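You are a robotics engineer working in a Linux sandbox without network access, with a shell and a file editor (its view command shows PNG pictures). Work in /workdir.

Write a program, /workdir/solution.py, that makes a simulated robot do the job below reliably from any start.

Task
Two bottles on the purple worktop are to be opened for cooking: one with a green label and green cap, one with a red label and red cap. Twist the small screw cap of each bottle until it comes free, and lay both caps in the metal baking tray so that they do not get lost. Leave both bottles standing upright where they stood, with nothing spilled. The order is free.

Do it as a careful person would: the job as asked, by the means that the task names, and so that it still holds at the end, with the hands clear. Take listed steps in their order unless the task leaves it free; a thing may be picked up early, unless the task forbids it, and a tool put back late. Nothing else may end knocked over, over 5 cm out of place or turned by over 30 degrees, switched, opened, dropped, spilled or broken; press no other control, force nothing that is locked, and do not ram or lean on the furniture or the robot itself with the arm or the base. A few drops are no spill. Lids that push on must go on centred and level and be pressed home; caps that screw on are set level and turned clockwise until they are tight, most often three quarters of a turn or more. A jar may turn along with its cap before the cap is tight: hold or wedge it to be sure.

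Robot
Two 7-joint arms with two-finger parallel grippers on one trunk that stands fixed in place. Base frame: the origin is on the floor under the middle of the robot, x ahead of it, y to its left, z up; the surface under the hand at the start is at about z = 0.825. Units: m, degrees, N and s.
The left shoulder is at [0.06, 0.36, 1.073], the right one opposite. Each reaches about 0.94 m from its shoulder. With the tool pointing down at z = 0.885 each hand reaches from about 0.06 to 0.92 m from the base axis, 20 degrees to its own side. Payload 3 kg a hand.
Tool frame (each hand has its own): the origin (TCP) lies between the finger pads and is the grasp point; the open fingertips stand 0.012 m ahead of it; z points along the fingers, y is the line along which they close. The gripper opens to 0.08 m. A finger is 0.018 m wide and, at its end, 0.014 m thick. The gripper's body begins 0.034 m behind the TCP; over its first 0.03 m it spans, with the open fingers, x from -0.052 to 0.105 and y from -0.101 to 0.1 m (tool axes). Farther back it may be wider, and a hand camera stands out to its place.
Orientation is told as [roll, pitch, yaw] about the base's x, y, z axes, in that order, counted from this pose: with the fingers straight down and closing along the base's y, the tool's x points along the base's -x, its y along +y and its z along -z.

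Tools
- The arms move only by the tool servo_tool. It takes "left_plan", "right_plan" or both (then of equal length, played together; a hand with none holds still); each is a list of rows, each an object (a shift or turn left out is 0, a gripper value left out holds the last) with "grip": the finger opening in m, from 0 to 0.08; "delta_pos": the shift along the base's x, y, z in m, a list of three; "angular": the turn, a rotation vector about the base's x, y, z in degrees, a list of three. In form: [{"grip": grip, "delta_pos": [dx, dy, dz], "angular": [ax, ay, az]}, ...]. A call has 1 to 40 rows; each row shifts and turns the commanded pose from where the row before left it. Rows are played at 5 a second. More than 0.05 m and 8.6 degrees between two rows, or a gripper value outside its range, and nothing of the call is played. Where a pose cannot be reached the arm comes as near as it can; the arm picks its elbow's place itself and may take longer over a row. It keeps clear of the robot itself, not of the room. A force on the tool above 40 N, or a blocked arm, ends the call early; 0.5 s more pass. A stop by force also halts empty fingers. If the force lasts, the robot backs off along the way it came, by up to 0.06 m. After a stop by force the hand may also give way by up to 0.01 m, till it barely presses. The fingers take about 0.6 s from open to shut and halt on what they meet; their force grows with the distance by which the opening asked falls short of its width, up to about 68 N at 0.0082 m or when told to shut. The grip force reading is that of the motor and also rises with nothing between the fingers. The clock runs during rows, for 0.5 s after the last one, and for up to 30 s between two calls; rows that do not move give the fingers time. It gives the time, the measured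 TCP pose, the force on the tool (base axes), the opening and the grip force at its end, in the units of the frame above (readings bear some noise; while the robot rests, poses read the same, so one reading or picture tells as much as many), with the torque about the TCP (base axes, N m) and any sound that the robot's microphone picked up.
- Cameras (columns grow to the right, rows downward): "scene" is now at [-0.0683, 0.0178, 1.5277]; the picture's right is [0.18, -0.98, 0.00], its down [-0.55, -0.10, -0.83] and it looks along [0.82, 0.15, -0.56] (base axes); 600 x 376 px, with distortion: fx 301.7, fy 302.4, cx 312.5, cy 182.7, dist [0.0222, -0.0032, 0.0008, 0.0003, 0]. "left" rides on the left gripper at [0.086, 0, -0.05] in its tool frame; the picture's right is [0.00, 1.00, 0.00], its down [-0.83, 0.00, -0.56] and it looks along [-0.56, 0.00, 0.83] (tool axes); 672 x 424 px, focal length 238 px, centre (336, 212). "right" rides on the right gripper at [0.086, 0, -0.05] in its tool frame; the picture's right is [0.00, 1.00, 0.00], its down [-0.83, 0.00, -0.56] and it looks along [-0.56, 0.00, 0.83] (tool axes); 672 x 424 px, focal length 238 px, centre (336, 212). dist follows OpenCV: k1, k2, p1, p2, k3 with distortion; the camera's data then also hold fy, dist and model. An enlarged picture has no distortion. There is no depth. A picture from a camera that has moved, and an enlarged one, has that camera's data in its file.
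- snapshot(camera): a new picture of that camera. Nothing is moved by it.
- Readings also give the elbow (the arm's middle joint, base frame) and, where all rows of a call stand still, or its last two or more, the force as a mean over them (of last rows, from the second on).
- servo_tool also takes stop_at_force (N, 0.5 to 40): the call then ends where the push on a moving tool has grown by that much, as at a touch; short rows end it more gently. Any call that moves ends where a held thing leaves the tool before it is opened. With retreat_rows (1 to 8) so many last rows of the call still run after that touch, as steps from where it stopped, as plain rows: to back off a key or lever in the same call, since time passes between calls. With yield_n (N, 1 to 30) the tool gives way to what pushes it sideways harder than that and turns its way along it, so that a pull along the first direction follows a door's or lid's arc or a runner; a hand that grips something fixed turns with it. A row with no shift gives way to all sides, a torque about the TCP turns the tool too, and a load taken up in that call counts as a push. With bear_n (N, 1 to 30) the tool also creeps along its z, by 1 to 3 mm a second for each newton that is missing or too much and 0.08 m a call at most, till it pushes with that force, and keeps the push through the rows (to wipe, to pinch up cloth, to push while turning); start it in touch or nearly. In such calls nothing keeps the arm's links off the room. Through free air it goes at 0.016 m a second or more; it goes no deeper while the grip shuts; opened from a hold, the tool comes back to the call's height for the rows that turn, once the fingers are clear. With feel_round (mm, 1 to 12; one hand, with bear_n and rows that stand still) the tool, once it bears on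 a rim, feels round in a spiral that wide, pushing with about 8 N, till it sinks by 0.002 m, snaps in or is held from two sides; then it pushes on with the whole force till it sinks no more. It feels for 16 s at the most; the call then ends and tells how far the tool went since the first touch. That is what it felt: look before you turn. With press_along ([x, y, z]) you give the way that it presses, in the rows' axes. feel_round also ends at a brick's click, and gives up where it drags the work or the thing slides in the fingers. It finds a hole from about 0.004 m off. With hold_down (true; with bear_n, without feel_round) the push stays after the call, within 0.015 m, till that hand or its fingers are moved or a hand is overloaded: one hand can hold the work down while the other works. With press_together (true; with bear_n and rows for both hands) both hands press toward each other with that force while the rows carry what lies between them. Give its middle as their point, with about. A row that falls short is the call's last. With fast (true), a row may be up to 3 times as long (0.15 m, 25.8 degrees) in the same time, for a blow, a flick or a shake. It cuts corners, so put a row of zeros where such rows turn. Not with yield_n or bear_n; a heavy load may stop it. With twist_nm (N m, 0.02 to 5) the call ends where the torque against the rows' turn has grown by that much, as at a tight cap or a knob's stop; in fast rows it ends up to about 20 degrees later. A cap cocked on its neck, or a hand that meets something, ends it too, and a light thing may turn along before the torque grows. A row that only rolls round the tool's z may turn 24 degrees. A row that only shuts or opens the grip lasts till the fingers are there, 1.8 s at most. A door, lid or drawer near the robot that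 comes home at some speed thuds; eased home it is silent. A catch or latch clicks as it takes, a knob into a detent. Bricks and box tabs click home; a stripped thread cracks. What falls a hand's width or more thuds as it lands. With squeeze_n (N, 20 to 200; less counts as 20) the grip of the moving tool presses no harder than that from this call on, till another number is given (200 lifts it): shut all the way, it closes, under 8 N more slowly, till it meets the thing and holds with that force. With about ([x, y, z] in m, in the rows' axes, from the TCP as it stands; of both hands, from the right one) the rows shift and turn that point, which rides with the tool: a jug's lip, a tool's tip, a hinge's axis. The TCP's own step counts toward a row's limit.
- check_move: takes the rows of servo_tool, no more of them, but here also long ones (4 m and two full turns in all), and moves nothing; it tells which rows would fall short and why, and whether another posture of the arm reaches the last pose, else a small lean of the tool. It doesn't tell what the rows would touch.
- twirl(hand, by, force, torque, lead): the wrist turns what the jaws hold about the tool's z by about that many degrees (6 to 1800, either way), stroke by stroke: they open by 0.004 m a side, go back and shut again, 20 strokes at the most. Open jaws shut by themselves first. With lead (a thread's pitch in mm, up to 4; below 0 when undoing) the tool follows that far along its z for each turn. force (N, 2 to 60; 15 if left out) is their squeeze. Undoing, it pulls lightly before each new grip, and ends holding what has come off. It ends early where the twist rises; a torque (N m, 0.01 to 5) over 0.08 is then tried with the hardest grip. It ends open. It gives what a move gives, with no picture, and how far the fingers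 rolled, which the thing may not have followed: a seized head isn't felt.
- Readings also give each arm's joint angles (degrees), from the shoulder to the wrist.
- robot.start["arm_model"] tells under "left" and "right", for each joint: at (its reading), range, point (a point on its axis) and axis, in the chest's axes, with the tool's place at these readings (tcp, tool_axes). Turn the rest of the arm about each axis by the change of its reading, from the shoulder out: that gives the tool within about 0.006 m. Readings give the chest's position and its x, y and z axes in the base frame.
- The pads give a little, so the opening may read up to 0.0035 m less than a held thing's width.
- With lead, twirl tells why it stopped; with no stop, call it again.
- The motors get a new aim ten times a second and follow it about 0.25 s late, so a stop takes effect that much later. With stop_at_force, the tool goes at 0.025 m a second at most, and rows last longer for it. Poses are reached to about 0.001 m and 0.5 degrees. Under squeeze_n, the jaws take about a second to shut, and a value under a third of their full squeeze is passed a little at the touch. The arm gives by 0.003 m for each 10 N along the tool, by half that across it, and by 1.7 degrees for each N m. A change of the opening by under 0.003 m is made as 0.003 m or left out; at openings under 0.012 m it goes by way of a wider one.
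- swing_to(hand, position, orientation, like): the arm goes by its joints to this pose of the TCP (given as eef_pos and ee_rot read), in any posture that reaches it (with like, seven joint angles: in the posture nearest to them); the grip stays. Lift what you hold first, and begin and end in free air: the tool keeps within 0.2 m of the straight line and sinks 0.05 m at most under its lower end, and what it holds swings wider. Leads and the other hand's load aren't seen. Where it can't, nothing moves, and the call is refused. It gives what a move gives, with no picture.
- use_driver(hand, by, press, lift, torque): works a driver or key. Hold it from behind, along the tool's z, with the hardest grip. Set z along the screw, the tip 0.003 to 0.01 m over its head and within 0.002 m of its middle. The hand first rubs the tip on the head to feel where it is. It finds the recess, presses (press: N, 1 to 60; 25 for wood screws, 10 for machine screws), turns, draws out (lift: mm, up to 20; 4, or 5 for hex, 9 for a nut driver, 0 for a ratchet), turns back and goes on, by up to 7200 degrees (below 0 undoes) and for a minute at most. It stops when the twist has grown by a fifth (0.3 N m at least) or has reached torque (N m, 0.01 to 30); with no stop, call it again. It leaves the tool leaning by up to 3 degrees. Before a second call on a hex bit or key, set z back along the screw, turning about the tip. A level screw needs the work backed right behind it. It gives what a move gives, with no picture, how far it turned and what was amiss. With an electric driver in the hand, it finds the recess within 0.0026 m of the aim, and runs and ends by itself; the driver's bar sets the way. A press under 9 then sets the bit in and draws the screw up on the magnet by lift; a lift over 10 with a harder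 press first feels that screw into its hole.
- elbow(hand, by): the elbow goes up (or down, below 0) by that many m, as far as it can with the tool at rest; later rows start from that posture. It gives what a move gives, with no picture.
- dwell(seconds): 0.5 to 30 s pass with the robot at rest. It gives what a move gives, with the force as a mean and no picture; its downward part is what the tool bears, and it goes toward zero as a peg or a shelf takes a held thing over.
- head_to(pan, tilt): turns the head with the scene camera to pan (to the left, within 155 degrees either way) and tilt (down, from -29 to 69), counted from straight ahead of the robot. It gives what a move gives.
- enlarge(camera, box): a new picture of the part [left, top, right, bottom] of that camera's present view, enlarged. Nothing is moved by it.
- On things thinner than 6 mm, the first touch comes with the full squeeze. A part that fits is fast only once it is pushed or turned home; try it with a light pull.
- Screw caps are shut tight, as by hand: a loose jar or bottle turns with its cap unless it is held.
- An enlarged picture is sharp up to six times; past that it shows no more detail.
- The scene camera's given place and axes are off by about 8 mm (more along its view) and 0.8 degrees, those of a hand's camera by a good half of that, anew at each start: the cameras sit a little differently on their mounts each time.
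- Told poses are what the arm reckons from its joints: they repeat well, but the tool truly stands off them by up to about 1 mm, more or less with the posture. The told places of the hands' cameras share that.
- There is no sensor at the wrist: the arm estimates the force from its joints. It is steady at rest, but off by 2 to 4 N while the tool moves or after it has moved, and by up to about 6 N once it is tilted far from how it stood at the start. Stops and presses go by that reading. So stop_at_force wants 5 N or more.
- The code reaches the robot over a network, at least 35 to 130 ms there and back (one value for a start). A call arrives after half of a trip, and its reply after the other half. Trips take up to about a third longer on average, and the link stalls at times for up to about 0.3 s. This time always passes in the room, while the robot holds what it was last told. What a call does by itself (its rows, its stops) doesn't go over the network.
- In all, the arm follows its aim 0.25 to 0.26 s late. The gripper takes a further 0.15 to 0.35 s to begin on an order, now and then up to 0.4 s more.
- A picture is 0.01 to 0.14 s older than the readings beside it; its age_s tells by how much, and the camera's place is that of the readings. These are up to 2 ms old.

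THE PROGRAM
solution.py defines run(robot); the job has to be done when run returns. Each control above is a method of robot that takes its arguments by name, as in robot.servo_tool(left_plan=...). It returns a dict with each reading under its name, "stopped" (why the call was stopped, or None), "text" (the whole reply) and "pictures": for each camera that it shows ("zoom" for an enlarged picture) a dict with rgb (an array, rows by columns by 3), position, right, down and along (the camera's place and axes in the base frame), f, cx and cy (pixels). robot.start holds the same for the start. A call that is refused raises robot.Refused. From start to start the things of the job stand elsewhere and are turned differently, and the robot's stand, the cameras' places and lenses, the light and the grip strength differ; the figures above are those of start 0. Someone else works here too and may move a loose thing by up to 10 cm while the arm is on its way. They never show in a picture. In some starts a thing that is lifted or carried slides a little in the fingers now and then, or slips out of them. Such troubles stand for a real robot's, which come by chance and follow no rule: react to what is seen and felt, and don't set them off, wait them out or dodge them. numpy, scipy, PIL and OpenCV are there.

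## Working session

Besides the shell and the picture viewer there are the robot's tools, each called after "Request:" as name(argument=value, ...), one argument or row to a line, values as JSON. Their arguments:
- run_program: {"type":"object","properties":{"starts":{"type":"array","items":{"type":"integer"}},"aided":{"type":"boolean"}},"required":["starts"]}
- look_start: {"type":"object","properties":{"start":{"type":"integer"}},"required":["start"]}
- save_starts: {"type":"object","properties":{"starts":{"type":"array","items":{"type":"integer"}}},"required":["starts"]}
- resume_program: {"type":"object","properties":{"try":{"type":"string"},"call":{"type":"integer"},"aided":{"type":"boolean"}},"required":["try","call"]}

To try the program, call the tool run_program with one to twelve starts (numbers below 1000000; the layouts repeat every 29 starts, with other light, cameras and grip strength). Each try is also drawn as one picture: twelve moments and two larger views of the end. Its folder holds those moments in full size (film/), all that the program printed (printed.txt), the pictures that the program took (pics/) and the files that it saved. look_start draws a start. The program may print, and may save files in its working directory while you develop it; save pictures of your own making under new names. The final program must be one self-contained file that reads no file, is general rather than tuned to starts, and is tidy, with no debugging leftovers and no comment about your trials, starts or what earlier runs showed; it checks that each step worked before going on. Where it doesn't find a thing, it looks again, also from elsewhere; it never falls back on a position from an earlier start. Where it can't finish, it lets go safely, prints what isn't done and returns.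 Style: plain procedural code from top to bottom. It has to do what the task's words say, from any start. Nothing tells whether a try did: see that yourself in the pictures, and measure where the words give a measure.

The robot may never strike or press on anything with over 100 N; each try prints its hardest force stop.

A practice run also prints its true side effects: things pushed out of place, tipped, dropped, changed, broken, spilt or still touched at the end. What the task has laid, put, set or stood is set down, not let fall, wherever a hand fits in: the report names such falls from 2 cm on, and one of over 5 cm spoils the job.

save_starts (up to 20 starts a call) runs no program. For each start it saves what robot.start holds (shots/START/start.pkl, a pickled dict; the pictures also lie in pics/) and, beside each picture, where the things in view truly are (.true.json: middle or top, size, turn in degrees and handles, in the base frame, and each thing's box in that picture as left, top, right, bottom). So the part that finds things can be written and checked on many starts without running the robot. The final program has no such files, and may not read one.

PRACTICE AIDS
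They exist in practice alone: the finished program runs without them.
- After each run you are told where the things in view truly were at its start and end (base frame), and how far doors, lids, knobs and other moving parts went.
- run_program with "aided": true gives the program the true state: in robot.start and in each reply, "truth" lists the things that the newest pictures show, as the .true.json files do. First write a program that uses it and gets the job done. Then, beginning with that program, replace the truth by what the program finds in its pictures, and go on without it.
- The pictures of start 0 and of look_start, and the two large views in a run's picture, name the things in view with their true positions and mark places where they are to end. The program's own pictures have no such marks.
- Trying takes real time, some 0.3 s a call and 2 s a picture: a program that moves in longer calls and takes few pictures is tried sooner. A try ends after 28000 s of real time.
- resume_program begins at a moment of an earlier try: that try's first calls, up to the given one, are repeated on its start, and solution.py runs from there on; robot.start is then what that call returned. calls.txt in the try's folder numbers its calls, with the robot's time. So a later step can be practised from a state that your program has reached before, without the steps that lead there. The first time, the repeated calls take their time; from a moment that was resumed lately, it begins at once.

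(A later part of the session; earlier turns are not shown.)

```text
211 t=347.4 carry servo L [0.6036, -0.2223, 0.968] [-0.2, -77.8, -65.1] F [1.4, -1.6, -7.5] M [-0.11, 0.06, 0.0] w 0.0635 54.6 q [35, 39, 12, 91, 141, 29, -157]
      TRUTH vinegar bottle [0.605, -0.226, 0.961] yaw -17.0 tilt 0
      TRUTH lid [0.605, -0.226, 1.083] yaw -106.0 tilt 0
212 t=351.6 carry servo L [0.5767, -0.004, 0.9677] [-0.2, -77.8, -65.0] F [0.2, -3.2, -7.7] M [-0.04, 0.03, 0.18] w 0.0635 54.9 q [19, 16, 9, 128, 130, 50, -155]
      TRUTH vinegar bottle [0.578, -0.008, 0.961] yaw -17.0 tilt 0
      TRUTH lid [0.578, -0.008, 1.083] yaw -106.0 tilt 0
213 t=354.7 carry>set_down servo L [0.5762, -0.0043, 0.9562] [-0.2, -77.9, -65.0] F [0.5, -1.5, 3.7] M [-0.02, 0.21, -0.04] w 0.0635 54.1 q [19, 18, 9, 128, 131, 51, -156]
      TRUTH vinegar bottle [0.578, -0.008, 0.949] yaw -17.0 tilt 0
      TRUTH lid [0.578, -0.008, 1.072] yaw -106.0 tilt 0
214 t=355.7 withdraw>set_down servo L [0.5762, -0.0043, 0.9563] [-0.2, -77.9, -65.0] F [0.8, -0.6, 3.2] M [-0.21, 0.25, 0.0] w 0.0635 54.4 q [19, 18, 9, 128, 131, 51, -156]
215 t=358.1 withdraw>grip servo L [0.5762, -0.0042, 0.9562] [-0.3, -78.0, -65.0] F [0.9, -1.6, -0.5] M [-0.28, 0.16, 0.05] w 0.08 0.1 q [19, 18, 9, 128, 131, 51, -156]
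216 t=360.8 withdraw servo L [0.5426, 0.0684, 0.9545] [-0.2, -78.0, -65.0] F [0.9, -3.0, 0.7] M [-0.05, 0.25, 0.1] w 0.08 0.1 q [15, 10, 6, 140, 126, 58, -156]
217 t=363.6 withdraw servo L [0.5423, 0.0683, 1.2407] [-0.3, -77.9, -65.0] F [0.0, -1.1, -0.8] M [-0.32, 0.12, 0.0] w 0.08 0.1 q [16, -19, 8, 133, 101, 43, -112]
218 t=366.6 withdraw>swing swing L [0.4398, 0.4, 1.2802] [0.2, -18.2, -27.9] F [1.2, 1.0, -1.3] M [-0.13, 0.06, 0.06] w 0.08 0.1 q [1, -40, -8, 129, 5, 76, -35]
      TRUTH lid [0.796, -0.383, 0.837] yaw -1.0 tilt 0
   # stock [ 0.545 -0.685  0.995  0.545] [ 0.815 -0.283 96.   ] {'green': {'capped': False, 'away': False, 'turned': np.float64(0.0), 'at': array([0.861, 0.352]), 'home': array([0.861, 0.352])}, 'red': {'capped': False, 'away': False, 'turned': np.float64(0.0), 'at': array([ 0.578, -0.008]), 'home': array([ 0.578, -0.008])}}
   # plan 0.0

start 11: the program ran to its end; ended at 266 s after 138 calls; force stops 0; side effects: none; picture: runs/007_start11/film.png
truly, at the start (base frame, m): verjuice bottle middle [0.573, -0.085, 0.949], turned 140.0 degrees; baking tray middle [0.684, -0.515, 0.837], turned 136.0 degrees; vinegar bottle middle [0.686, -0.052, 0.949], turned -111.0 degrees; lid middle [0.573, -0.085, 1.068], turned 140.0 degrees; lid middle [0.686, -0.052, 1.068], turned -111.0 degrees; heater adapter cord middle [0.788, -0.609, 1.296]
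truly, at the end (base frame, m): verjuice bottle middle [0.573, -0.085, 0.949], turned 140.0 degrees; baking tray middle [0.684, -0.514, 0.837], turned 136.0 degrees; vinegar bottle middle [0.686, -0.051, 0.949], turned -111.0 degrees; heater adapter cord middle [0.788, -0.609, 1.296]
truly, parts that move: cooker gas valve turns from 0 (shut) to 90 (open) degrees: 0 at the start, 0 to 0 on the way, 0 at the end; right corner cupboard door turns from 0 (shut) to 100 (open) degrees: 0 at the start, 0 to 0 on the way, 0 at the end
43, 0.04] w 0.0328 39.4 q [-61, 26, 45, 131, -32, 35, -98]
      TRUTH lid [0.57, -0.483, 0.848] yaw 49.0 tilt 1
107 t=210.1 lay_cap servo R [0.5702, -0.4846, 0.8414] [0.0, -0.1, 106.3] F [2.7, -0.6, 1.0] M [0.05, 0.74, 0.12] w 0.0328 39.6 q [-60, 27, 44, 131, -34, 34, -97] STOP: stopped in row 14 (right hand): the force on the tool changed by as much as was asked; the commanded pose now lies on the row's line, as far along as the tool got
      TRUTH lid [0.57, -0.483, 0.838] yaw 49.0 tilt 1
108 t=211.7 lay_cap>grip servo R [0.5704, -0.4846, 0.8414] [0.0, -0.1, 106.3] F [2.4, -0.7, 1.5] M [0.11, 0.63, 0.21] w 0.0597 0.1 q [-60, 27, 44, 131, -34, 34, -97]
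109 t=213.6 lay_cap servo R [0.5701, -0.4852, 0.8948] [0.0, -0.1, 106.3] F [0.1, 0.1, -0.1] M [0.04, 0.43, -0.12] w 0.0597 0.1 q [-66, 19, 51, 131, -24, 39, -103]
110 pic right lay_cap
111 t=215.3 withdraw>grip servo R [0.5701, -0.4852, 0.8948] [0.0, -0.1, 106.3] F [0.0, 0.1, -0.1] M [0.05, 0.42, -0.12] w 0.0798 0.0 q [-66, 19, 51, 131, -24, 39, -103]
112 t=217.9 withdraw servo R [0.5701, -0.485, 1.1446] [0.0, -0.1, 106.3] F [2.0, -1.5, -0.3] M [0.11, 0.71, -0.25] w 0.0798 0.1 q [-75, -12, 57, 115, 11, 72, -128]
113 t=222.3 withdraw servo R [0.44, -0.3998, 1.279] [0.0, -18.0, 28.2] F [0.7, -1.1, 0.1] M [0.21, 0.23, 0.09] w 0.0798 0.1 q [-72, -54, 34, 125, 44, 96, -70]
114 t=223.5 withdraw>set_down servo L [0.6878, -0.0474, 0.9559] [-0.5, -78.2, -110.9] F [-0.3, 4.0, 5.5] M [-0.01, -0.12, -0.07] w 0.0643 51.3 q [10, 53, 12, 73, 70, 81, -124]
115 t=225.5 withdraw>grip servo L [0.6877, -0.0474, 0.9559] [-0.4, -78.2, -111.0] F [2.1, 3.7, 1.3] M [0.01, -0.11, -0.1] w 0.08 0.1 q [10, 53, 12, 73, 70, 81, -124]
116 t=228.5 withdraw servo L [0.7171, 0.0266, 0.9536] [-0.4, -78.2, -110.9] F [0.3, 3.2, 0.1] M [-0.01, -0.12, 0.06] w 0.08 0.1 q [5, 55, 10, 69, 67, 88, -124]
117 t=231.3 withdraw servo L [0.7163, 0.0269, 1.2398] [-0.5, -78.2, -110.9] F [1.2, 3.2, 0.3] M [0.0, -0.06, -0.16] w 0.08 0.0 q [4, 41, 12, 57, 70, 96, -98]
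118 t=234.4 withdraw>swing swing L [0.4397, 0.4003, 1.2796] [0.2, -18.2, -28.1] F [0.7, 3.3, 0.8] M [-0.08, 0.1, -0.08] w 0.08 0.0 q [1, -40, -8, 129, 5, 76, -35]
   # stock [ 0.495 -0.735  0.945  0.5  ] [  0.681  -0.513 135.   ] {'green': {'capped': False, 'away': False, 'turned': np.float64(0.0), 'at': array([ 0.573, -0.084]), 'home': array([ 0.573, -0.084])}, 'red': {'capped': False, 'away': True, 'turned': 0.0, 'at': array([ 0.686, -0.051]), 'home': array([ 0.686, -0.052])}}
   # plan 0.0

start 14: the program ran to its end; ended at 259 s after 138 calls; force stops 0; side effects: none; picture: runs/007_start14/film.png
truly, at the start (base frame, m): verjuice bottle middle [0.694, 0.1, 0.949], turned 140.0 degrees; baking tray middle [0.692, -0.49, 0.837], turned 56.0 degrees; vinegar bottle middle [0.677, -0.152, 0.949], turned 39.0 degrees; lid middle [0.677, -0.152, 1.068], turned 39.0 degrees; lid middle [0.694, 0.1, 1.068], turned 140.0 degrees; heater adapter cord middle [0.838, -0.559, 1.296]
truly, at the end (base frame, m): verjuice bottle middle [0.694, 0.1, 0.949], turned 139.0 degrees; baking tray middle [0.693, -0.49, 0.837], turned 57.0 degrees; vinegar bottle middle [0.677, -0.151, 0.949], turned 39.0 degrees; heater adapter cord middle [0.838, -0.559, 1.296]
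truly, parts that move: cooker gas valve turns from 0 (shut) to 90 (open) degrees: 0 at the start, 0 to 0 on the way, 0 at the end; right corner cupboard door turns from 0 (shut) to 100 (open) degrees: 0 at the start, 0 to 0 on the way, 0 at the end
 [0.62, -0.534, 0.849] yaw -156.0 tilt 0
107 t=201.9 lay_cap servo R [0.6199, -0.5347, 0.841] [0.1, -0.1, 103.0] F [0.8, -1.4, 0.5] M [0.24, 0.1, -0.02] w 0.0323 42.2 q [-44, 30, 27, 118, -22, 37, -106] STOP: stopped in row 13 (right hand): the force on the tool changed by as much as was asked; the commanded pose now lies on the row's line, as far along as the tool got
      TRUTH lid [0.62, -0.534, 0.838] yaw -156.0 tilt 0
      TRUTH lid [0.721, -0.383, 0.837] yaw -119.0 tilt 0
108 t=203.6 lay_cap>grip servo R [0.6198, -0.5347, 0.841] [0.1, -0.1, 103.0] F [0.8, -1.4, 0.5] M [0.24, 0.1, -0.01] w 0.0605 0.1 q [-44, 30, 27, 118, -22, 37, -106]
109 t=205.4 lay_cap servo R [0.62, -0.5355, 0.8949] [0.1, -0.1, 102.5] F [0.4, -2.3, 0.2] M [0.27, 0.02, -0.03] w 0.0605 0.0 q [-47, 24, 30, 119, -17, 42, -108]
110 pic right lay_cap
111 t=207.2 withdraw>grip servo R [0.6199, -0.5357, 0.8949] [-0.4, 0.2, 102.5] F [0.1, -1.9, -1.6] M [0.24, 0.02, -0.04] w 0.08 0.0 q [-47, 23, 30, 119, -17, 41, -108]
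112 t=209.8 withdraw servo R [0.6198, -0.5352, 1.1451] [-0.1, 0.1, 102.5] F [-0.7, -2.7, -1.3] M [0.28, -0.05, -0.1] w 0.08 0.0 q [-49, 5, 33, 102, -3, 74, -118]
113 t=214.2 withdraw servo R [0.4397, -0.4006, 1.2796] [0.1, -17.8, 27.8] F [-1.9, -1.1, -0.7] M [0.0, -0.21, -0.06] w 0.08 0.0 q [-53, -46, 26, 127, 34, 87, -61]
114 t=215.5 withdraw>set_down servo L [0.6727, -0.1481, 0.9559] [0.6, -78.0, -52.2] F [-0.6, 0.4, -1.2] M [-0.31, -0.07, -0.02] w 0.0648 53.7 q [30, 40, 10, 91, 155, 28, -166]
115 t=217.5 withdraw>grip servo L [0.6727, -0.1481, 0.9559] [0.6, -78.0, -52.2] F [0.4, -0.2, -4.7] M [-0.23, -0.09, -0.01] w 0.0798 0.0 q [30, 40, 10, 91, 155, 28, -166]
116 t=220.6 withdraw servo L [0.6233, -0.0857, 0.9543] [0.6, -78.0, -52.3] F [0.5, -1.9, -4.5] M [-0.26, -0.12, 0.04] w 0.0798 0.0 q [28, 28, 9, 111, 156, 38, -168]
117 t=223.4 withdraw servo L [0.6228, -0.0853, 1.2401] [0.7, -77.9, -52.4] F [0.0, 0.7, -5.9] M [-0.41, -0.11, -0.08] w 0.0798 0.1 q [27, 8, 16, 100, 122, 10, -126]
118 t=226.9 withdraw>swing swing L [0.4399, 0.4005, 1.2798] [-0.2, -17.9, -28.1] F [0.2, 0.2, -0.5] M [-0.26, 0.3, -0.09] w 0.0798 0.1 q [1, -40, -8, 129, 5, 76, -35]
   # stock [ 0.545 -0.685  0.99   0.55 ] [ 0.701 -0.487 57.   ] {'green': {'capped': False, 'away': False, 'turned': np.float64(0.0), 'at': array([0.693, 0.101]), 'home': array([0.693, 0.101])}, 'red': {'capped': False, 'away': True, 'turned': 0.0, 'at': array([ 0.675, -0.15 ]), 'home': array([ 0.675, -0.151])}}
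   # plan 0.0

start 17: the program ran to its end; ended at 319 s after 168 calls; force stops 0; side effects: none; picture: runs/007_start17/film.png
truly, at the start (base frame, m): verjuice bottle middle [0.629, -0.044, 0.949], turned -36.0 degrees; baking tray middle [0.777, -0.431, 0.837], turned -23.0 degrees; vinegar bottle middle [0.865, -0.084, 0.949], turned -70.0 degrees; lid middle [0.629, -0.044, 1.068], turned -36.0 degrees; heater adapter cord middle [0.888, -0.559, 1.296]; lid middle [0.865, -0.084, 1.068], turned -70.0 degrees
truly, at the end (base frame, m): verjuice bottle middle [0.629, -0.042, 0.949], turned -44.0 degrees; baking tray middle [0.777, -0.431, 0.837], turned -23.0 degrees; vinegar bottle middle [0.866, -0.084, 0.949], turned -70.0 degrees
truly, parts that move: cooker gas valve turns from 0 (shut) to 90 (open) degrees: 0 at the start, 0 to 0 on the way, 0 at the end; right corner cupboard door turns from 0 (shut) to 100 (open) degrees: 0 at the start, 0 to 0 on the way, 0 at the end
 -46, 48, -92] STOP: stopped in row 13 (right hand): the force on the tool changed by as much as was asked; the commanded pose now lies on the row's line, as far along as the tool got
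      TRUTH lid [0.67, -0.433, 0.837] yaw 113.0 tilt 0
      TRUTH lid [0.72, -0.383, 0.837] yaw 178.0 tilt 0
138 t=262.4 lay_cap>grip servo R [0.6695, -0.4345, 0.8421] [0.1, 0.0, 112.9] F [-0.9, -0.4, 0.9] M [-0.02, 0.04, -0.06] w 0.0602 0.1 q [-54, 44, 50, 110, -46, 48, -92]
139 t=264.3 lay_cap servo R [0.6691, -0.4354, 0.8951] [0.1, 0.0, 112.9] F [-2.1, 1.6, 0.1] M [-0.33, -0.11, -0.04] w 0.0602 0.0 q [-57, 39, 55, 111, -41, 52, -94]
140 pic right lay_cap
141 t=266.1 withdraw>grip servo R [0.6692, -0.4354, 0.8949] [0.1, 0.0, 113.4] F [-3.1, 1.5, -0.2] M [-0.35, -0.23, -0.02] w 0.0801 0.0 q [-57, 39, 55, 111, -41, 52, -95]
142 t=268.7 withdraw servo R [0.6694, -0.4349, 1.1451] [0.1, 0.0, 113.4] F [0.2, 0.5, -0.8] M [0.13, 0.01, -0.23] w 0.0801 0.0 q [-67, 24, 72, 94, -23, 79, -106]
143 t=273.6 withdraw servo R [0.4396, -0.4007, 1.2799] [0.0, -18.0, 28.2] F [1.0, 0.0, 0.4] M [0.06, 0.0, -0.06] w 0.0801 0.0 q [-136, 52, 147, 128, -23, 81, -10]
144 t=275.4 withdraw>set_down servo L [0.6276, -0.0398, 0.962] [0.6, -78.2, -59.6] F [2.2, -4.1, -7.7] M [-0.14, -0.18, 0.18] w 0.0626 55.4 q [-3, 30, 36, 115, 137, 36, -167] STOP: stopped in row 6 (left hand): the force on the tool changed by as much as was asked; the commanded pose now lies on the row's line, as far along as the tool got
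145 t=277.4 withdraw>grip servo L [0.6276, -0.0398, 0.962] [0.5, -78.2, -59.5] F [2.1, -3.4, -2.3] M [-0.06, -0.04, 0.05] w 0.0798 0.1 q [-3, 30, 36, 115, 136, 36, -167]
146 t=280.5 withdraw servo L [0.587, 0.0288, 0.9618] [0.6, -78.2, -59.6] F [2.2, -4.2, -2.2] M [-0.06, -0.19, -0.01] w 0.0798 0.0 q [-10, 19, 36, 130, 134, 44, -164]
147 t=283.4 withdraw servo L [0.5867, 0.0291, 1.24] [0.6, -78.1, -59.5] F [0.7, -3.8, -3.4] M [-0.19, -0.11, 0.16] w 0.0798 0.1 q [-13, -13, 39, 124, 110, 37, -114]
148 t=286.6 withdraw>swing swing L [0.4402, 0.4004, 1.2804] [0.1, -18.1, -27.9] F [1.3, -1.0, -2.0] M [0.35, -0.2, 0.15] w 0.0798 0.0 q [1, -40, -8, 129, 5, 76, -35]
   # stock [ 0.59  -0.685  1.04   0.545] [  0.782  -0.433 156.   ] {'green': {'capped': False, 'away': False, 'turned': np.float64(0.0), 'at': array([ 0.63 , -0.041]), 'home': array([ 0.63 , -0.041])}, 'red': {'capped': False, 'away': False, 'turned': np.float64(0.0), 'at': array([ 0.867, -0.083]), 'home': array([ 0.867, -0.083])}}
   # plan 0.0

start 18: the program ran to its end; ended at 229 s after 137 calls; force stops 0; side effects: none; picture: runs/007_start18/film.png
truly, at the start (base frame, m): verjuice bottle middle [0.558, 0.1, 0.949], turned 37.0 degrees; baking tray middle [0.738, -0.473, 0.837], turned -5.0 degrees; vinegar bottle middle [0.565, -0.233, 0.949], turned 173.0 degrees; lid middle [0.565, -0.233, 1.068], turned 173.0 degrees; lid middle [0.558, 0.1, 1.068], turned 37.0 degrees; heater adapter cord middle [0.788, -0.559, 1.296]
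truly, at the end (base frame, m): verjuice bottle middle [0.559, 0.101, 0.949], turned 36.0 degrees; baking tray middle [0.738, -0.473, 0.837], turned -5.0 degrees; vinegar bottle middle [0.565, -0.233, 0.949], turned 173.0 degrees; lid middle [0.565, -0.233, 1.068], turned 173.0 degrees; heater adapter cord middle [0.788, -0.559, 1.296]
truly, parts that move: right corner cupboard door turns from 0 (shut) to 100 (open) degrees: 0 at the start, 0 to 0 on the way, 0 at the end
5]
   # stock [ 0.495 -0.685  0.945  0.545] [  0.735  -0.475 177.   ] {'green': {'capped': False, 'away': True, 'turned': 0.0, 'at': array([0.558, 0.102]), 'home': array([0.558, 0.1  ])}, 'red': {'capped': True, 'away': False, 'turned': 0.0, 'at': array([ 0.564, -0.232]), 'home': array([ 0.564, -0.232])}}
   # plan 2.3 L:r*(2.3,[[0.56, -0.23, -127.58], [0.56, -0.23, -127.58], [0.56, -0.23, -127.58]])
89 swing_to REFUSED it found no way there; nothing moved
Trouble: it found no way there; nothing moved
90 t=158.8 withdraw servo R [0.4401, -0.4005, 1.2792] [0.3, -17.9, 27.8] F [-2.4, 0.5, -0.1] M [0.02, -0.06, -0.15] w 0.0795 0.1 q [-30, -40, 12, 128, 21, 80, -49]
91 t=159.8 withdraw servo L [0.44, 0.4003, 1.2795] [-0.1, -17.9, -28.0] F [0.0, 1.8, -0.3] M [-0.33, -0.06, -0.06] w 0.08 0.0 q [14, -42, -17, 129, -3, 76, -28]
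   # stock [ 0.495 -0.685  0.945  0.545] [  0.735  -0.475 177.   ] {'green': {'capped': False, 'away': True, 'turned': 0.0, 'at': array([0.558, 0.102]), 'home': array([0.558, 0.1  ])}, 'red': {'capped': True, 'away': False, 'turned': 0.0, 'at': array([ 0.564, -0.232]), 'home': array([ 0.564, -0.232])}}
   # plan 2.3 L:r*(2.3,[[0.56, -0.23, -127.58], [0.56, -0.23, -127.58], [0.56, -0.23, -127.58]])
112 swing_to REFUSED it found no way there; nothing moved
Trouble: it found no way there; nothing moved
113 t=192.9 withdraw servo R [0.4399, -0.4003, 1.2789] [0.2, -18.2, 27.8] F [-3.1, 0.2, -1.4] M [0.05, -0.25, -0.16] w 0.0795 0.1 q [-16, -40, 3, 129, 14, 77, -43]
114 t=193.9 withdraw servo L [0.4398, 0.4004, 1.2794] [-0.2, -18.0, -28.1] F [-1.1, -0.4, -0.4] M [-0.07, -0.18, 0.12] w 0.08 0.0 q [28, -46, -25, 129, -12, 77, -20]
   # stock [ 0.495 -0.685  0.945  0.545] [  0.735  -0.475 177.   ] {'green': {'capped': False, 'away': True, 'turned': 0.0, 'at': array([0.558, 0.102]), 'home': array([0.558, 0.1  ])}, 'red': {'capped': True, 'away': False, 'turned': 0.0, 'at': array([ 0.564, -0.232]), 'home': array([ 0.564, -0.232])}}
   # plan 2.3 L:r*(2.3,[[0.56, -0.23, -127.58], [0.56, -0.23, -127.58], [0.56, -0.23, -127.58]])
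135 swing_to REFUSED it found no way there; nothing moved
Trouble: it found no way there; nothing moved
136 t=227.9 withdraw servo R [0.4397, -0.4009, 1.2788] [0.0, -18.1, 28.2] F [-2.2, 1.9, -0.5] M [-0.07, -0.14, -0.23] w 0.0795 0.0 q [-2, -40, -6, 129, 7, 76, -36]
137 t=228.8 withdraw servo L [0.4396, 0.4008, 1.2792] [0.0, -18.0, -28.2] F [-2.7, 0.4, -0.2] M [-0.07, -0.35, 0.02] w 0.08 0.0 q [44, -52, -33, 128, -23, 80, -10]

start 19: the program ran to its end; ended at 390 s after 231 calls; force stops 0; side effects: none; picture: runs/007_start19/film.png
truly, at the start (base frame, m): verjuice bottle middle [0.765, 0.196, 0.949], turned -59.0 degrees; baking tray middle [0.779, -0.325, 0.837], turned 74.0 degrees; vinegar bottle middle [0.643, 0.092, 0.949], turned -65.0 degrees; lid middle [0.643, 0.092, 1.068], turned -65.0 degrees; lid middle [0.765, 0.196, 1.068], turned -59.0 degrees
truly, at the end (base frame, m): verjuice bottle middle [0.765, 0.196, 0.949], turned -58.0 degrees; baking tray middle [0.78, -0.325, 0.837], turned 74.0 degrees; vinegar bottle middle [0.646, 0.09, 0.949], turned -66.0 degrees
truly, parts that move: cooker gas valve turns from 0 (shut) to 90 (open) degrees: 0 at the start, 0 to 0 on the way, 0 at the end
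8, 0.0] w 0.0599 0.0 q [-16, 36, 19, 96, -14, 51, -112]
199 pic right lay_cap
200 t=332.0 withdraw>grip servo R [0.7406, -0.3597, 0.8949] [0.0, 0.0, 120.0] F [1.3, -0.3, 0.3] M [0.2, -0.09, 0.04] w 0.0798 0.1 q [-16, 36, 19, 96, -14, 51, -112]
201 t=334.6 withdraw servo R [0.7399, -0.3601, 1.1446] [0.0, 0.0, 120.1] F [2.4, -0.3, 0.0] M [0.27, 0.14, 0.04] w 0.0798 0.1 q [-16, 24, 22, 76, -9, 81, -115]
202 t=339.6 withdraw servo R [0.4408, -0.4003, 1.2797] [-0.1, -17.8, 28.4] F [0.3, -1.1, -0.6] M [0.18, 0.0, 0.3] w 0.0798 0.0 q [-30, -40, 12, 128, 21, 80, -50]
203 pic right carry>watch
   # watch green None
   # watch red None
204 t=341.3 carry servo L [0.6448, -0.0405, 0.968] [-0.4, -78.1, -52.0] F [-2.6, 1.1, -11.2] M [-0.26, -0.38, 0.03] w 0.0627 53.7 q [18, 26, 14, 113, 147, 38, -164]
      TRUTH vinegar bottle [0.649, -0.046, 0.96] yaw -66.0 tilt 0
205 t=344.2 carry servo L [0.6415, 0.0949, 0.9683] [-0.5, -78.1, -52.0] F [-2.5, -0.2, -10.8] M [-0.13, -0.14, 0.15] w 0.0627 53.2 q [9, 17, 9, 128, 133, 49, -156]
      TRUTH vinegar bottle [0.645, 0.09, 0.961] yaw -66.0 tilt 0
206 t=347.4 carry>set_down servo L [0.6415, 0.095, 0.9567] [-1.1, -78.3, -51.4] F [-2.5, 1.5, 0.0] M [-0.21, -0.19, 0.2] w 0.0627 53.4 q [9, 18, 9, 127, 134, 50, -157]
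      TRUTH vinegar bottle [0.645, 0.09, 0.949] yaw -66.0 tilt 0
207 t=348.4 withdraw>set_down servo L [0.6415, 0.095, 0.9567] [-1.1, -78.3, -51.4] F [-2.5, 1.5, 0.1] M [-0.22, -0.19, 0.2] w 0.0627 53.2 q [9, 18, 9, 127, 134, 50, -157]
208 t=350.8 withdraw>grip servo L [0.6415, 0.0951, 0.9566] [-1.2, -78.3, -51.2] F [-3.2, 0.9, -2.5] M [-0.15, -0.23, 0.19] w 0.0796 0.0 q [9, 18, 9, 127, 134, 50, -157]
209 t=353.6 withdraw servo L [0.5924, 0.1584, 0.9545] [-1.3, -78.3, -51.1] F [-1.6, 0.9, -3.2] M [-0.22, -0.11, 0.0] w 0.0796 0.1 q [5, 10, 6, 140, 129, 57, -158]
210 t=356.4 withdraw servo L [0.5924, 0.1584, 1.2407] [-1.3, -78.3, -51.1] F [-2.0, 1.1, -4.5] M [-0.24, -0.1, 0.18] w 0.0796 0.1 q [6, -19, 8, 133, 104, 40, -113]
211 t=359.5 withdraw>swing swing L [0.4396, 0.4001, 1.2798] [-0.1, -18.2, -27.9] F [-1.1, 0.7, 0.0] M [-0.01, -0.24, 0.16] w 0.0796 0.2 q [0, -40, -8, 129, 5, 76, -35]
   # stock [ 0.59  -0.735  1.04   0.495] [ 0.782 -0.327 75.   ] {'green': {'capped': False, 'away': False, 'turned': np.float64(0.0), 'at': array([0.765, 0.195]), 'home': array([0.765, 0.195])}, 'red': {'capped': False, 'away': False, 'turned': np.float64(0.0), 'at': array([0.646, 0.09 ]), 'home': array([0.646, 0.09 ])}}
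   # plan 0.0

start 23: the program ran to its end; ended at 406 s after 240 calls; force stops 0; side effects: none; picture: runs/007_start23/film.png
truly, at the start (base frame, m): verjuice bottle middle [0.741, 0.079, 0.949], turned 108.0 degrees; baking tray middle [0.68, -0.516, 0.837], turned -104.0 degrees; vinegar bottle middle [0.644, 0.125, 0.949], turned 83.0 degrees; lid middle [0.644, 0.125, 1.068], turned 83.0 degrees; lid middle [0.741, 0.079, 1.068], turned 108.0 degrees
truly, at the end (base frame, m): verjuice bottle middle [0.741, 0.079, 0.949], turned 109.0 degrees; baking tray middle [0.68, -0.516, 0.837], turned -104.0 degrees; vinegar bottle middle [0.645, 0.125, 0.949], turned 83.0 degrees; heater adapter cord middle [0.838, -0.559, 1.296]
truly, parts that move: cooker gas valve turns from 0 (shut) to 90 (open) degrees: 0 at the start, 0 to 0 on the way, 0 at the end; right corner cupboard door turns from 0 (shut) to 100 (open) degrees: 0 at the start, 0 to 0 on the way, 0 at the end
e tool got
      TRUTH lid [0.646, -0.484, 0.837] yaw 83.0 tilt 1
226 t=377.7 lay_cap>grip servo R [0.6462, -0.4845, 0.8413] [0.0, -0.1, -41.9] F [1.4, 0.0, 0.6] M [-0.15, 0.15, 0.02] w 0.0596 0.1 q [-25, 29, 13, 116, -10, 36, 37]
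227 t=379.5 lay_cap servo R [0.645, -0.4858, 0.8945] [0.1, -0.1, -42.4] F [0.5, -1.3, 1.1] M [0.31, 0.26, -0.19] w 0.0596 0.1 q [-25, 22, 14, 117, -8, 41, 36]
228 pic right lay_cap
229 t=381.2 withdraw>grip servo R [0.6451, -0.4857, 0.8944] [0.1, -0.1, -42.4] F [0.5, -1.3, 1.1] M [0.31, 0.25, -0.19] w 0.0795 0.0 q [-25, 22, 14, 117, -8, 41, 36]
230 t=383.7 withdraw servo R [0.6447, -0.4851, 1.145] [0.0, -0.1, -42.4] F [0.3, -0.5, -0.1] M [-0.02, 0.3, -0.19] w 0.0795 0.0 q [-25, 7, 14, 100, -2, 74, 32]
231 t=387.9 withdraw servo R [0.4399, -0.4002, 1.2793] [0.1, -17.8, 27.9] F [1.4, 0.6, 0.0] M [-0.09, 0.25, -0.04] w 0.0795 0.1 q [-14, -40, 2, 129, 13, 77, -42]
232 pic right carry>watch
   # watch green [-0.259  2.295]
   # watch red None
233 t=389.6 carry servo L [0.6031, 0.0687, 0.9693] [-0.1, -77.9, -51.8] F [-2.6, 0.9, -4.9] M [0.21, 0.14, -0.1] w 0.0624 49.6 q [6, 14, 16, 132, 140, 47, -161]
      TRUTH vinegar bottle [0.606, 0.065, 0.962] yaw 83.0 tilt 0
234 t=391.6 carry servo L [0.6413, 0.1287, 0.9699] [0.0, -77.9, -51.8] F [-2.7, 0.7, -4.6] M [0.25, 0.12, 0.02] w 0.0624 49.1 q [2, 15, 12, 130, 130, 50, -155]
      TRUTH vinegar bottle [0.644, 0.125, 0.963] yaw 83.0 tilt 0
235 t=394.8 carry>set_down servo L [0.6414, 0.1283, 0.9557] [-0.1, -78.0, -51.8] F [-3.2, -0.3, -4.4] M [0.33, 0.17, 0.24] w 0.0624 50.1 q [2, 17, 12, 129, 130, 51, -157]
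      TRUTH vinegar bottle [0.644, 0.125, 0.949] yaw 83.0 tilt 0
236 t=395.7 withdraw>set_down servo L [0.6414, 0.1283, 0.9557] [-0.1, -78.0, -51.8] F [-3.3, -0.5, -4.2] M [0.34, 0.16, 0.26] w 0.0624 49.9 q [2, 17, 12, 129, 130, 51, -157]
237 t=397.3 withdraw>grip servo L [0.6414, 0.1283, 0.9557] [-0.1, -78.0, -51.7] F [-3.1, -0.6, 2.4] M [0.3, 0.13, 0.16] w 0.0801 0.0 q [2, 17, 12, 129, 130, 51, -157]
238 t=400.3 withdraw servo L [0.5919, 0.191, 0.9558] [-0.2, -78.0, -51.7] F [-3.2, -0.9, 2.8] M [0.47, 0.18, -0.03] w 0.0801 0.0 q [-2, 9, 9, 141, 125, 58, -157]
239 t=403.1 withdraw servo L [0.5919, 0.1913, 1.2417] [-0.1, -78.0, -51.8] F [-3.2, 0.4, 1.4] M [0.17, 0.04, 0.09] w 0.0801 0.1 q [-1, -20, 10, 134, 101, 44, -112]
240 t=406.1 withdraw>swing swing L [0.4396, 0.4002, 1.2801] [-0.1, -18.1, -27.8] F [-1.8, 0.8, 1.4] M [0.13, -0.25, -0.1] w 0.0801 0.1 q [1, -40, -8, 129, 5, 76, -35]

start 24: the program ran to its end; ended at 253 s after 139 calls; force stops 0; side effects: none; picture: runs/007_start24/film.png
truly, at the start (base frame, m): verjuice bottle middle [0.587, 0.101, 0.949], turned 74.0 degrees; baking tray middle [0.74, -0.593, 0.837], turned -100.0 degrees; vinegar bottle middle [0.755, -0.083, 0.949], turned 177.0 degrees; lid middle [0.587, 0.101, 1.068], turned 74.0 degrees; lid middle [0.755, -0.083, 1.068], turned 177.0 degrees; heater adapter cord middle [0.838, -0.609, 1.296]
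truly, at the end (base frame, m): verjuice bottle middle [0.587, 0.102, 0.949], turned 74.0 degrees; baking tray middle [0.74, -0.593, 0.837], turned -100.0 degrees; vinegar bottle middle [0.756, -0.082, 0.949], turned 177.0 degrees; heater adapter cord middle [0.838, -0.609, 1.296]
truly, parts that move: right corner cupboard door turns from 0 (shut) to 100 (open) degrees: 0 at the start, 0 to 0 on the way, 0 at the end; cooker gas valve turns from 0 (shut) to 90 (open) degrees: 0 at the start, 0 to 0 on the way, 0 at the end
.2, -1.5] M [-0.11, -0.09, 0.14] w 0.0604 0.1 q [-18, 42, 10, 84, -8, 55, 65]
107 pic right lay_cap
108 t=196.9 withdraw>grip servo R [0.77, -0.4795, 0.8952] [0.1, 0.0, -69.8] F [1.4, 0.8, -1.4] M [-0.09, -0.04, 0.16] w 0.08 0.1 q [-18, 42, 10, 84, -8, 55, 65]
109 t=199.4 withdraw servo R [0.7694, -0.4801, 1.1446] [0.1, 0.0, -69.7] F [0.4, -0.5, -1.5] M [0.06, -0.09, 0.05] w 0.08 0.0 q [-16, 34, 10, 60, -5, 87, 62]
110 t=204.5 withdraw servo R [0.4396, -0.4, 1.28] [-0.1, -17.9, 27.7] F [0.3, 1.1, -1.2] M [-0.24, -0.19, -0.07] w 0.08 0.0 q [-12, -40, 0, 129, 12, 77, -40]
111 pic right carry>watch
   # watch green [-3.51  -1.002]
   # watch red None
112 t=206.2 carry servo L [0.7257, -0.1852, 0.9699] [-0.4, -78.2, -98.0] F [-1.8, 5.0, -6.5] M [0.23, -0.26, 0.42] w 0.0646 50.7 q [19, 65, 20, 52, 70, 59, -112]
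      TRUTH vinegar bottle [0.725, -0.191, 0.963] yaw 177.0 tilt 0
113 t=208.7 carry servo L [0.7569, -0.0761, 0.9695] [-0.5, -78.2, -97.9] F [-2.8, 4.2, -5.0] M [0.29, -0.08, 0.69] w 0.0646 50.7 q [9, 60, 20, 61, 69, 67, -116]
      TRUTH vinegar bottle [0.756, -0.082, 0.962] yaw 177.0 tilt 0
114 t=211.8 carry>set_down servo L [0.7571, -0.0764, 0.9563] [-0.5, -78.3, -98.0] F [-1.9, 4.2, -3.2] M [0.45, -0.12, 0.69] w 0.0646 51.0 q [9, 62, 20, 60, 69, 67, -116]
      TRUTH vinegar bottle [0.756, -0.082, 0.949] yaw 177.0 tilt 0
115 t=212.8 withdraw>set_down servo L [0.7571, -0.0764, 0.9563] [-0.5, -78.3, -98.0] F [-1.7, 4.0, -2.4] M [0.44, -0.08, 0.67] w 0.0646 51.4 q [9, 62, 20, 60, 69, 67, -116]
116 t=214.3 withdraw>grip servo L [0.7571, -0.0764, 0.9563] [-0.5, -78.3, -98.0] F [-2.6, 3.7, 2.9] M [0.53, -0.12, 0.73] w 0.0796 0.1 q [9, 62, 20, 60, 69, 67, -116]
117 t=217.3 withdraw servo L [0.7685, 0.0034, 0.9557] [-0.5, -78.3, -98.0] F [-1.0, 3.4, 2.4] M [0.27, -0.31, 0.42] w 0.0796 0.1 q [2, 59, 19, 65, 68, 72, -119]
118 t=220.0 withdraw servo L [0.7679, 0.003, 1.2419] [-0.6, -78.3, -97.9] F [-1.4, 4.8, 1.5] M [0.24, -0.07, 0.32] w 0.0796 0.0 q [3, 44, 20, 53, 66, 79, -93]
119 t=223.1 withdraw>swing swing L [0.44, 0.4, 1.2802] [0.1, -17.9, -28.0] F [-0.5, 1.0, 1.0] M [0.07, -0.01, 0.11] w 0.0796 0.0 q [1, -40, -8, 129, 5, 76, -35]
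   # stock [ 0.545 -0.73   0.99   0.495] [ 0.737 -0.586 78.   ] {'green': {'capped': False, 'away': True, 'turned': 0.0, 'at': array([0.586, 0.103]), 'home': array([0.587, 0.102])}, 'red': {'capped': False, 'away': False, 'turned': np.float64(0.0), 'at': array([ 0.754, -0.081]), 'home': array([ 0.754, -0.081])}}
   # plan 0.0

start 26: the program ran to its end; ended at 366 s after 196 calls; force stops 0; side effects: none; picture: runs/007_start26/film.png
truly, at the start (base frame, m): verjuice bottle middle [0.576, -0.256, 0.949], turned -18.0 degrees; baking tray middle [0.682, -0.604, 0.837], turned -86.0 degrees; vinegar bottle middle [0.795, -0.208, 0.949], turned -130.0 degrees; lid middle [0.576, -0.256, 1.068], turned -18.0 degrees; lid middle [0.795, -0.208, 1.068], turned -130.0 degrees; heater adapter cord middle [0.838, -0.609, 1.296]
truly, at the end (base frame, m): verjuice bottle middle [0.576, -0.256, 0.949], turned -18.0 degrees; baking tray middle [0.683, -0.604, 0.837], turned -86.0 degrees; vinegar bottle middle [0.795, -0.207, 0.949], turned -130.0 degrees; heater adapter cord middle [0.838, -0.609, 1.296]
truly, parts that move: cooker gas valve turns from 0 (shut) to 90 (open) degrees: 0 at the start, 0 to 0 on the way, 0 at the end; right corner cupboard door turns from 0 (shut) to 100 (open) degrees: 0 at the start, 0 to 0 on the way, 0 at the end
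25, 23, 3, 116, -2, 42, 31]
164 pic right lay_cap
165 t=308.1 withdraw>grip servo R [0.62, -0.5853, 0.8943] [0.0, 0.0, -52.2] F [1.9, 2.7, -0.4] M [-0.13, 0.14, -0.07] w 0.0799 0.1 q [-25, 23, 3, 115, -2, 42, 32]
166 t=310.6 withdraw servo R [0.62, -0.585, 1.1449] [0.0, 0.0, -52.2] F [1.2, 1.6, 0.9] M [-0.03, 0.12, -0.09] w 0.0799 0.1 q [-24, 8, 2, 98, 0, 74, 31]
167 t=315.2 withdraw servo R [0.4397, -0.4003, 1.2799] [0.0, -18.0, 27.9] F [0.3, 1.9, 0.6] M [-0.03, 0.02, -0.11] w 0.0799 0.0 q [-8, -40, -2, 129, 10, 76, -39]
168 pic right carry>watch
   # watch green None
   # watch red [-0.03   0.195]
169 t=316.8 carry servo L [0.6641, -0.1309, 0.9703] [-0.7, -78.0, -68.4] F [-0.6, 0.5, -11.1] M [-0.29, -0.41, 0.07] w 0.0636 59.9 q [6, 43, 37, 94, 116, 28, -152]
      TRUTH verjuice bottle [0.666, -0.135, 0.963] yaw -18.0 tilt 0
170 t=320.0 carry servo L [0.574, -0.252, 0.9692] [-0.7, -78.0, -68.4] F [0.1, 1.1, -11.1] M [-0.27, -0.28, 0.08] w 0.0636 60.5 q [20, 46, 36, 88, 137, 22, -169]
      TRUTH verjuice bottle [0.576, -0.256, 0.962] yaw -18.0 tilt 0
171 t=323.2 carry>set_down servo L [0.5742, -0.2519, 0.9562] [-0.8, -78.1, -68.4] F [-0.7, 1.1, -9.1] M [-0.32, -0.32, 0.15] w 0.0636 60.6 q [20, 47, 36, 88, 138, 23, -170]
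      TRUTH verjuice bottle [0.576, -0.256, 0.949] yaw -18.0 tilt 0
172 t=324.1 withdraw>set_down servo L [0.5742, -0.2518, 0.9562] [-0.8, -78.1, -68.4] F [-0.7, 1.1, -8.5] M [-0.35, -0.33, 0.17] w 0.0636 60.4 q [20, 47, 36, 88, 138, 23, -170]
173 t=325.7 withdraw>grip servo L [0.5741, -0.2518, 0.9561] [-0.8, -78.1, -68.3] F [-0.3, 1.5, -2.4] M [-0.36, -0.29, 0.09] w 0.0796 0.0 q [20, 47, 36, 88, 138, 23, -170]
174 t=328.6 withdraw servo L [0.5455, -0.1774, 0.9567] [-0.7, -78.1, -68.4] F [-1.1, 0.7, 0.5] M [0.03, -0.29, 0.25] w 0.0796 0.0 q [10, 36, 38, 107, 140, 31, -172]
175 t=331.4 withdraw servo L [0.5452, -0.1772, 1.2424] [-0.7, -78.1, -68.4] F [-1.6, 0.5, -2.5] M [-0.34, -0.3, 0.19] w 0.0796 0.1 q [1, 12, 53, 101, 105, 14, -119]
176 t=335.2 withdraw>swing swing L [0.441, 0.3995, 1.28] [-0.2, -18.1, -28.1] F [-0.9, 1.1, -0.2] M [-0.07, -0.11, -0.01] w 0.0796 0.1 q [1, -40, -8, 129, 5, 76, -35]
   # stock [ 0.545 -0.735  0.99   0.495] [ 0.689 -0.603 93.   ] {'green': {'capped': False, 'away': False, 'turned': np.float64(0.0), 'at': array([ 0.575, -0.256]), 'home': array([ 0.575, -0.256])}, 'red': {'capped': False, 'away': False, 'turned': np.float64(0.0), 'at': array([ 0.795, -0.208]), 'home': array([ 0.795, -0.208])}}
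   # plan 0.0
```

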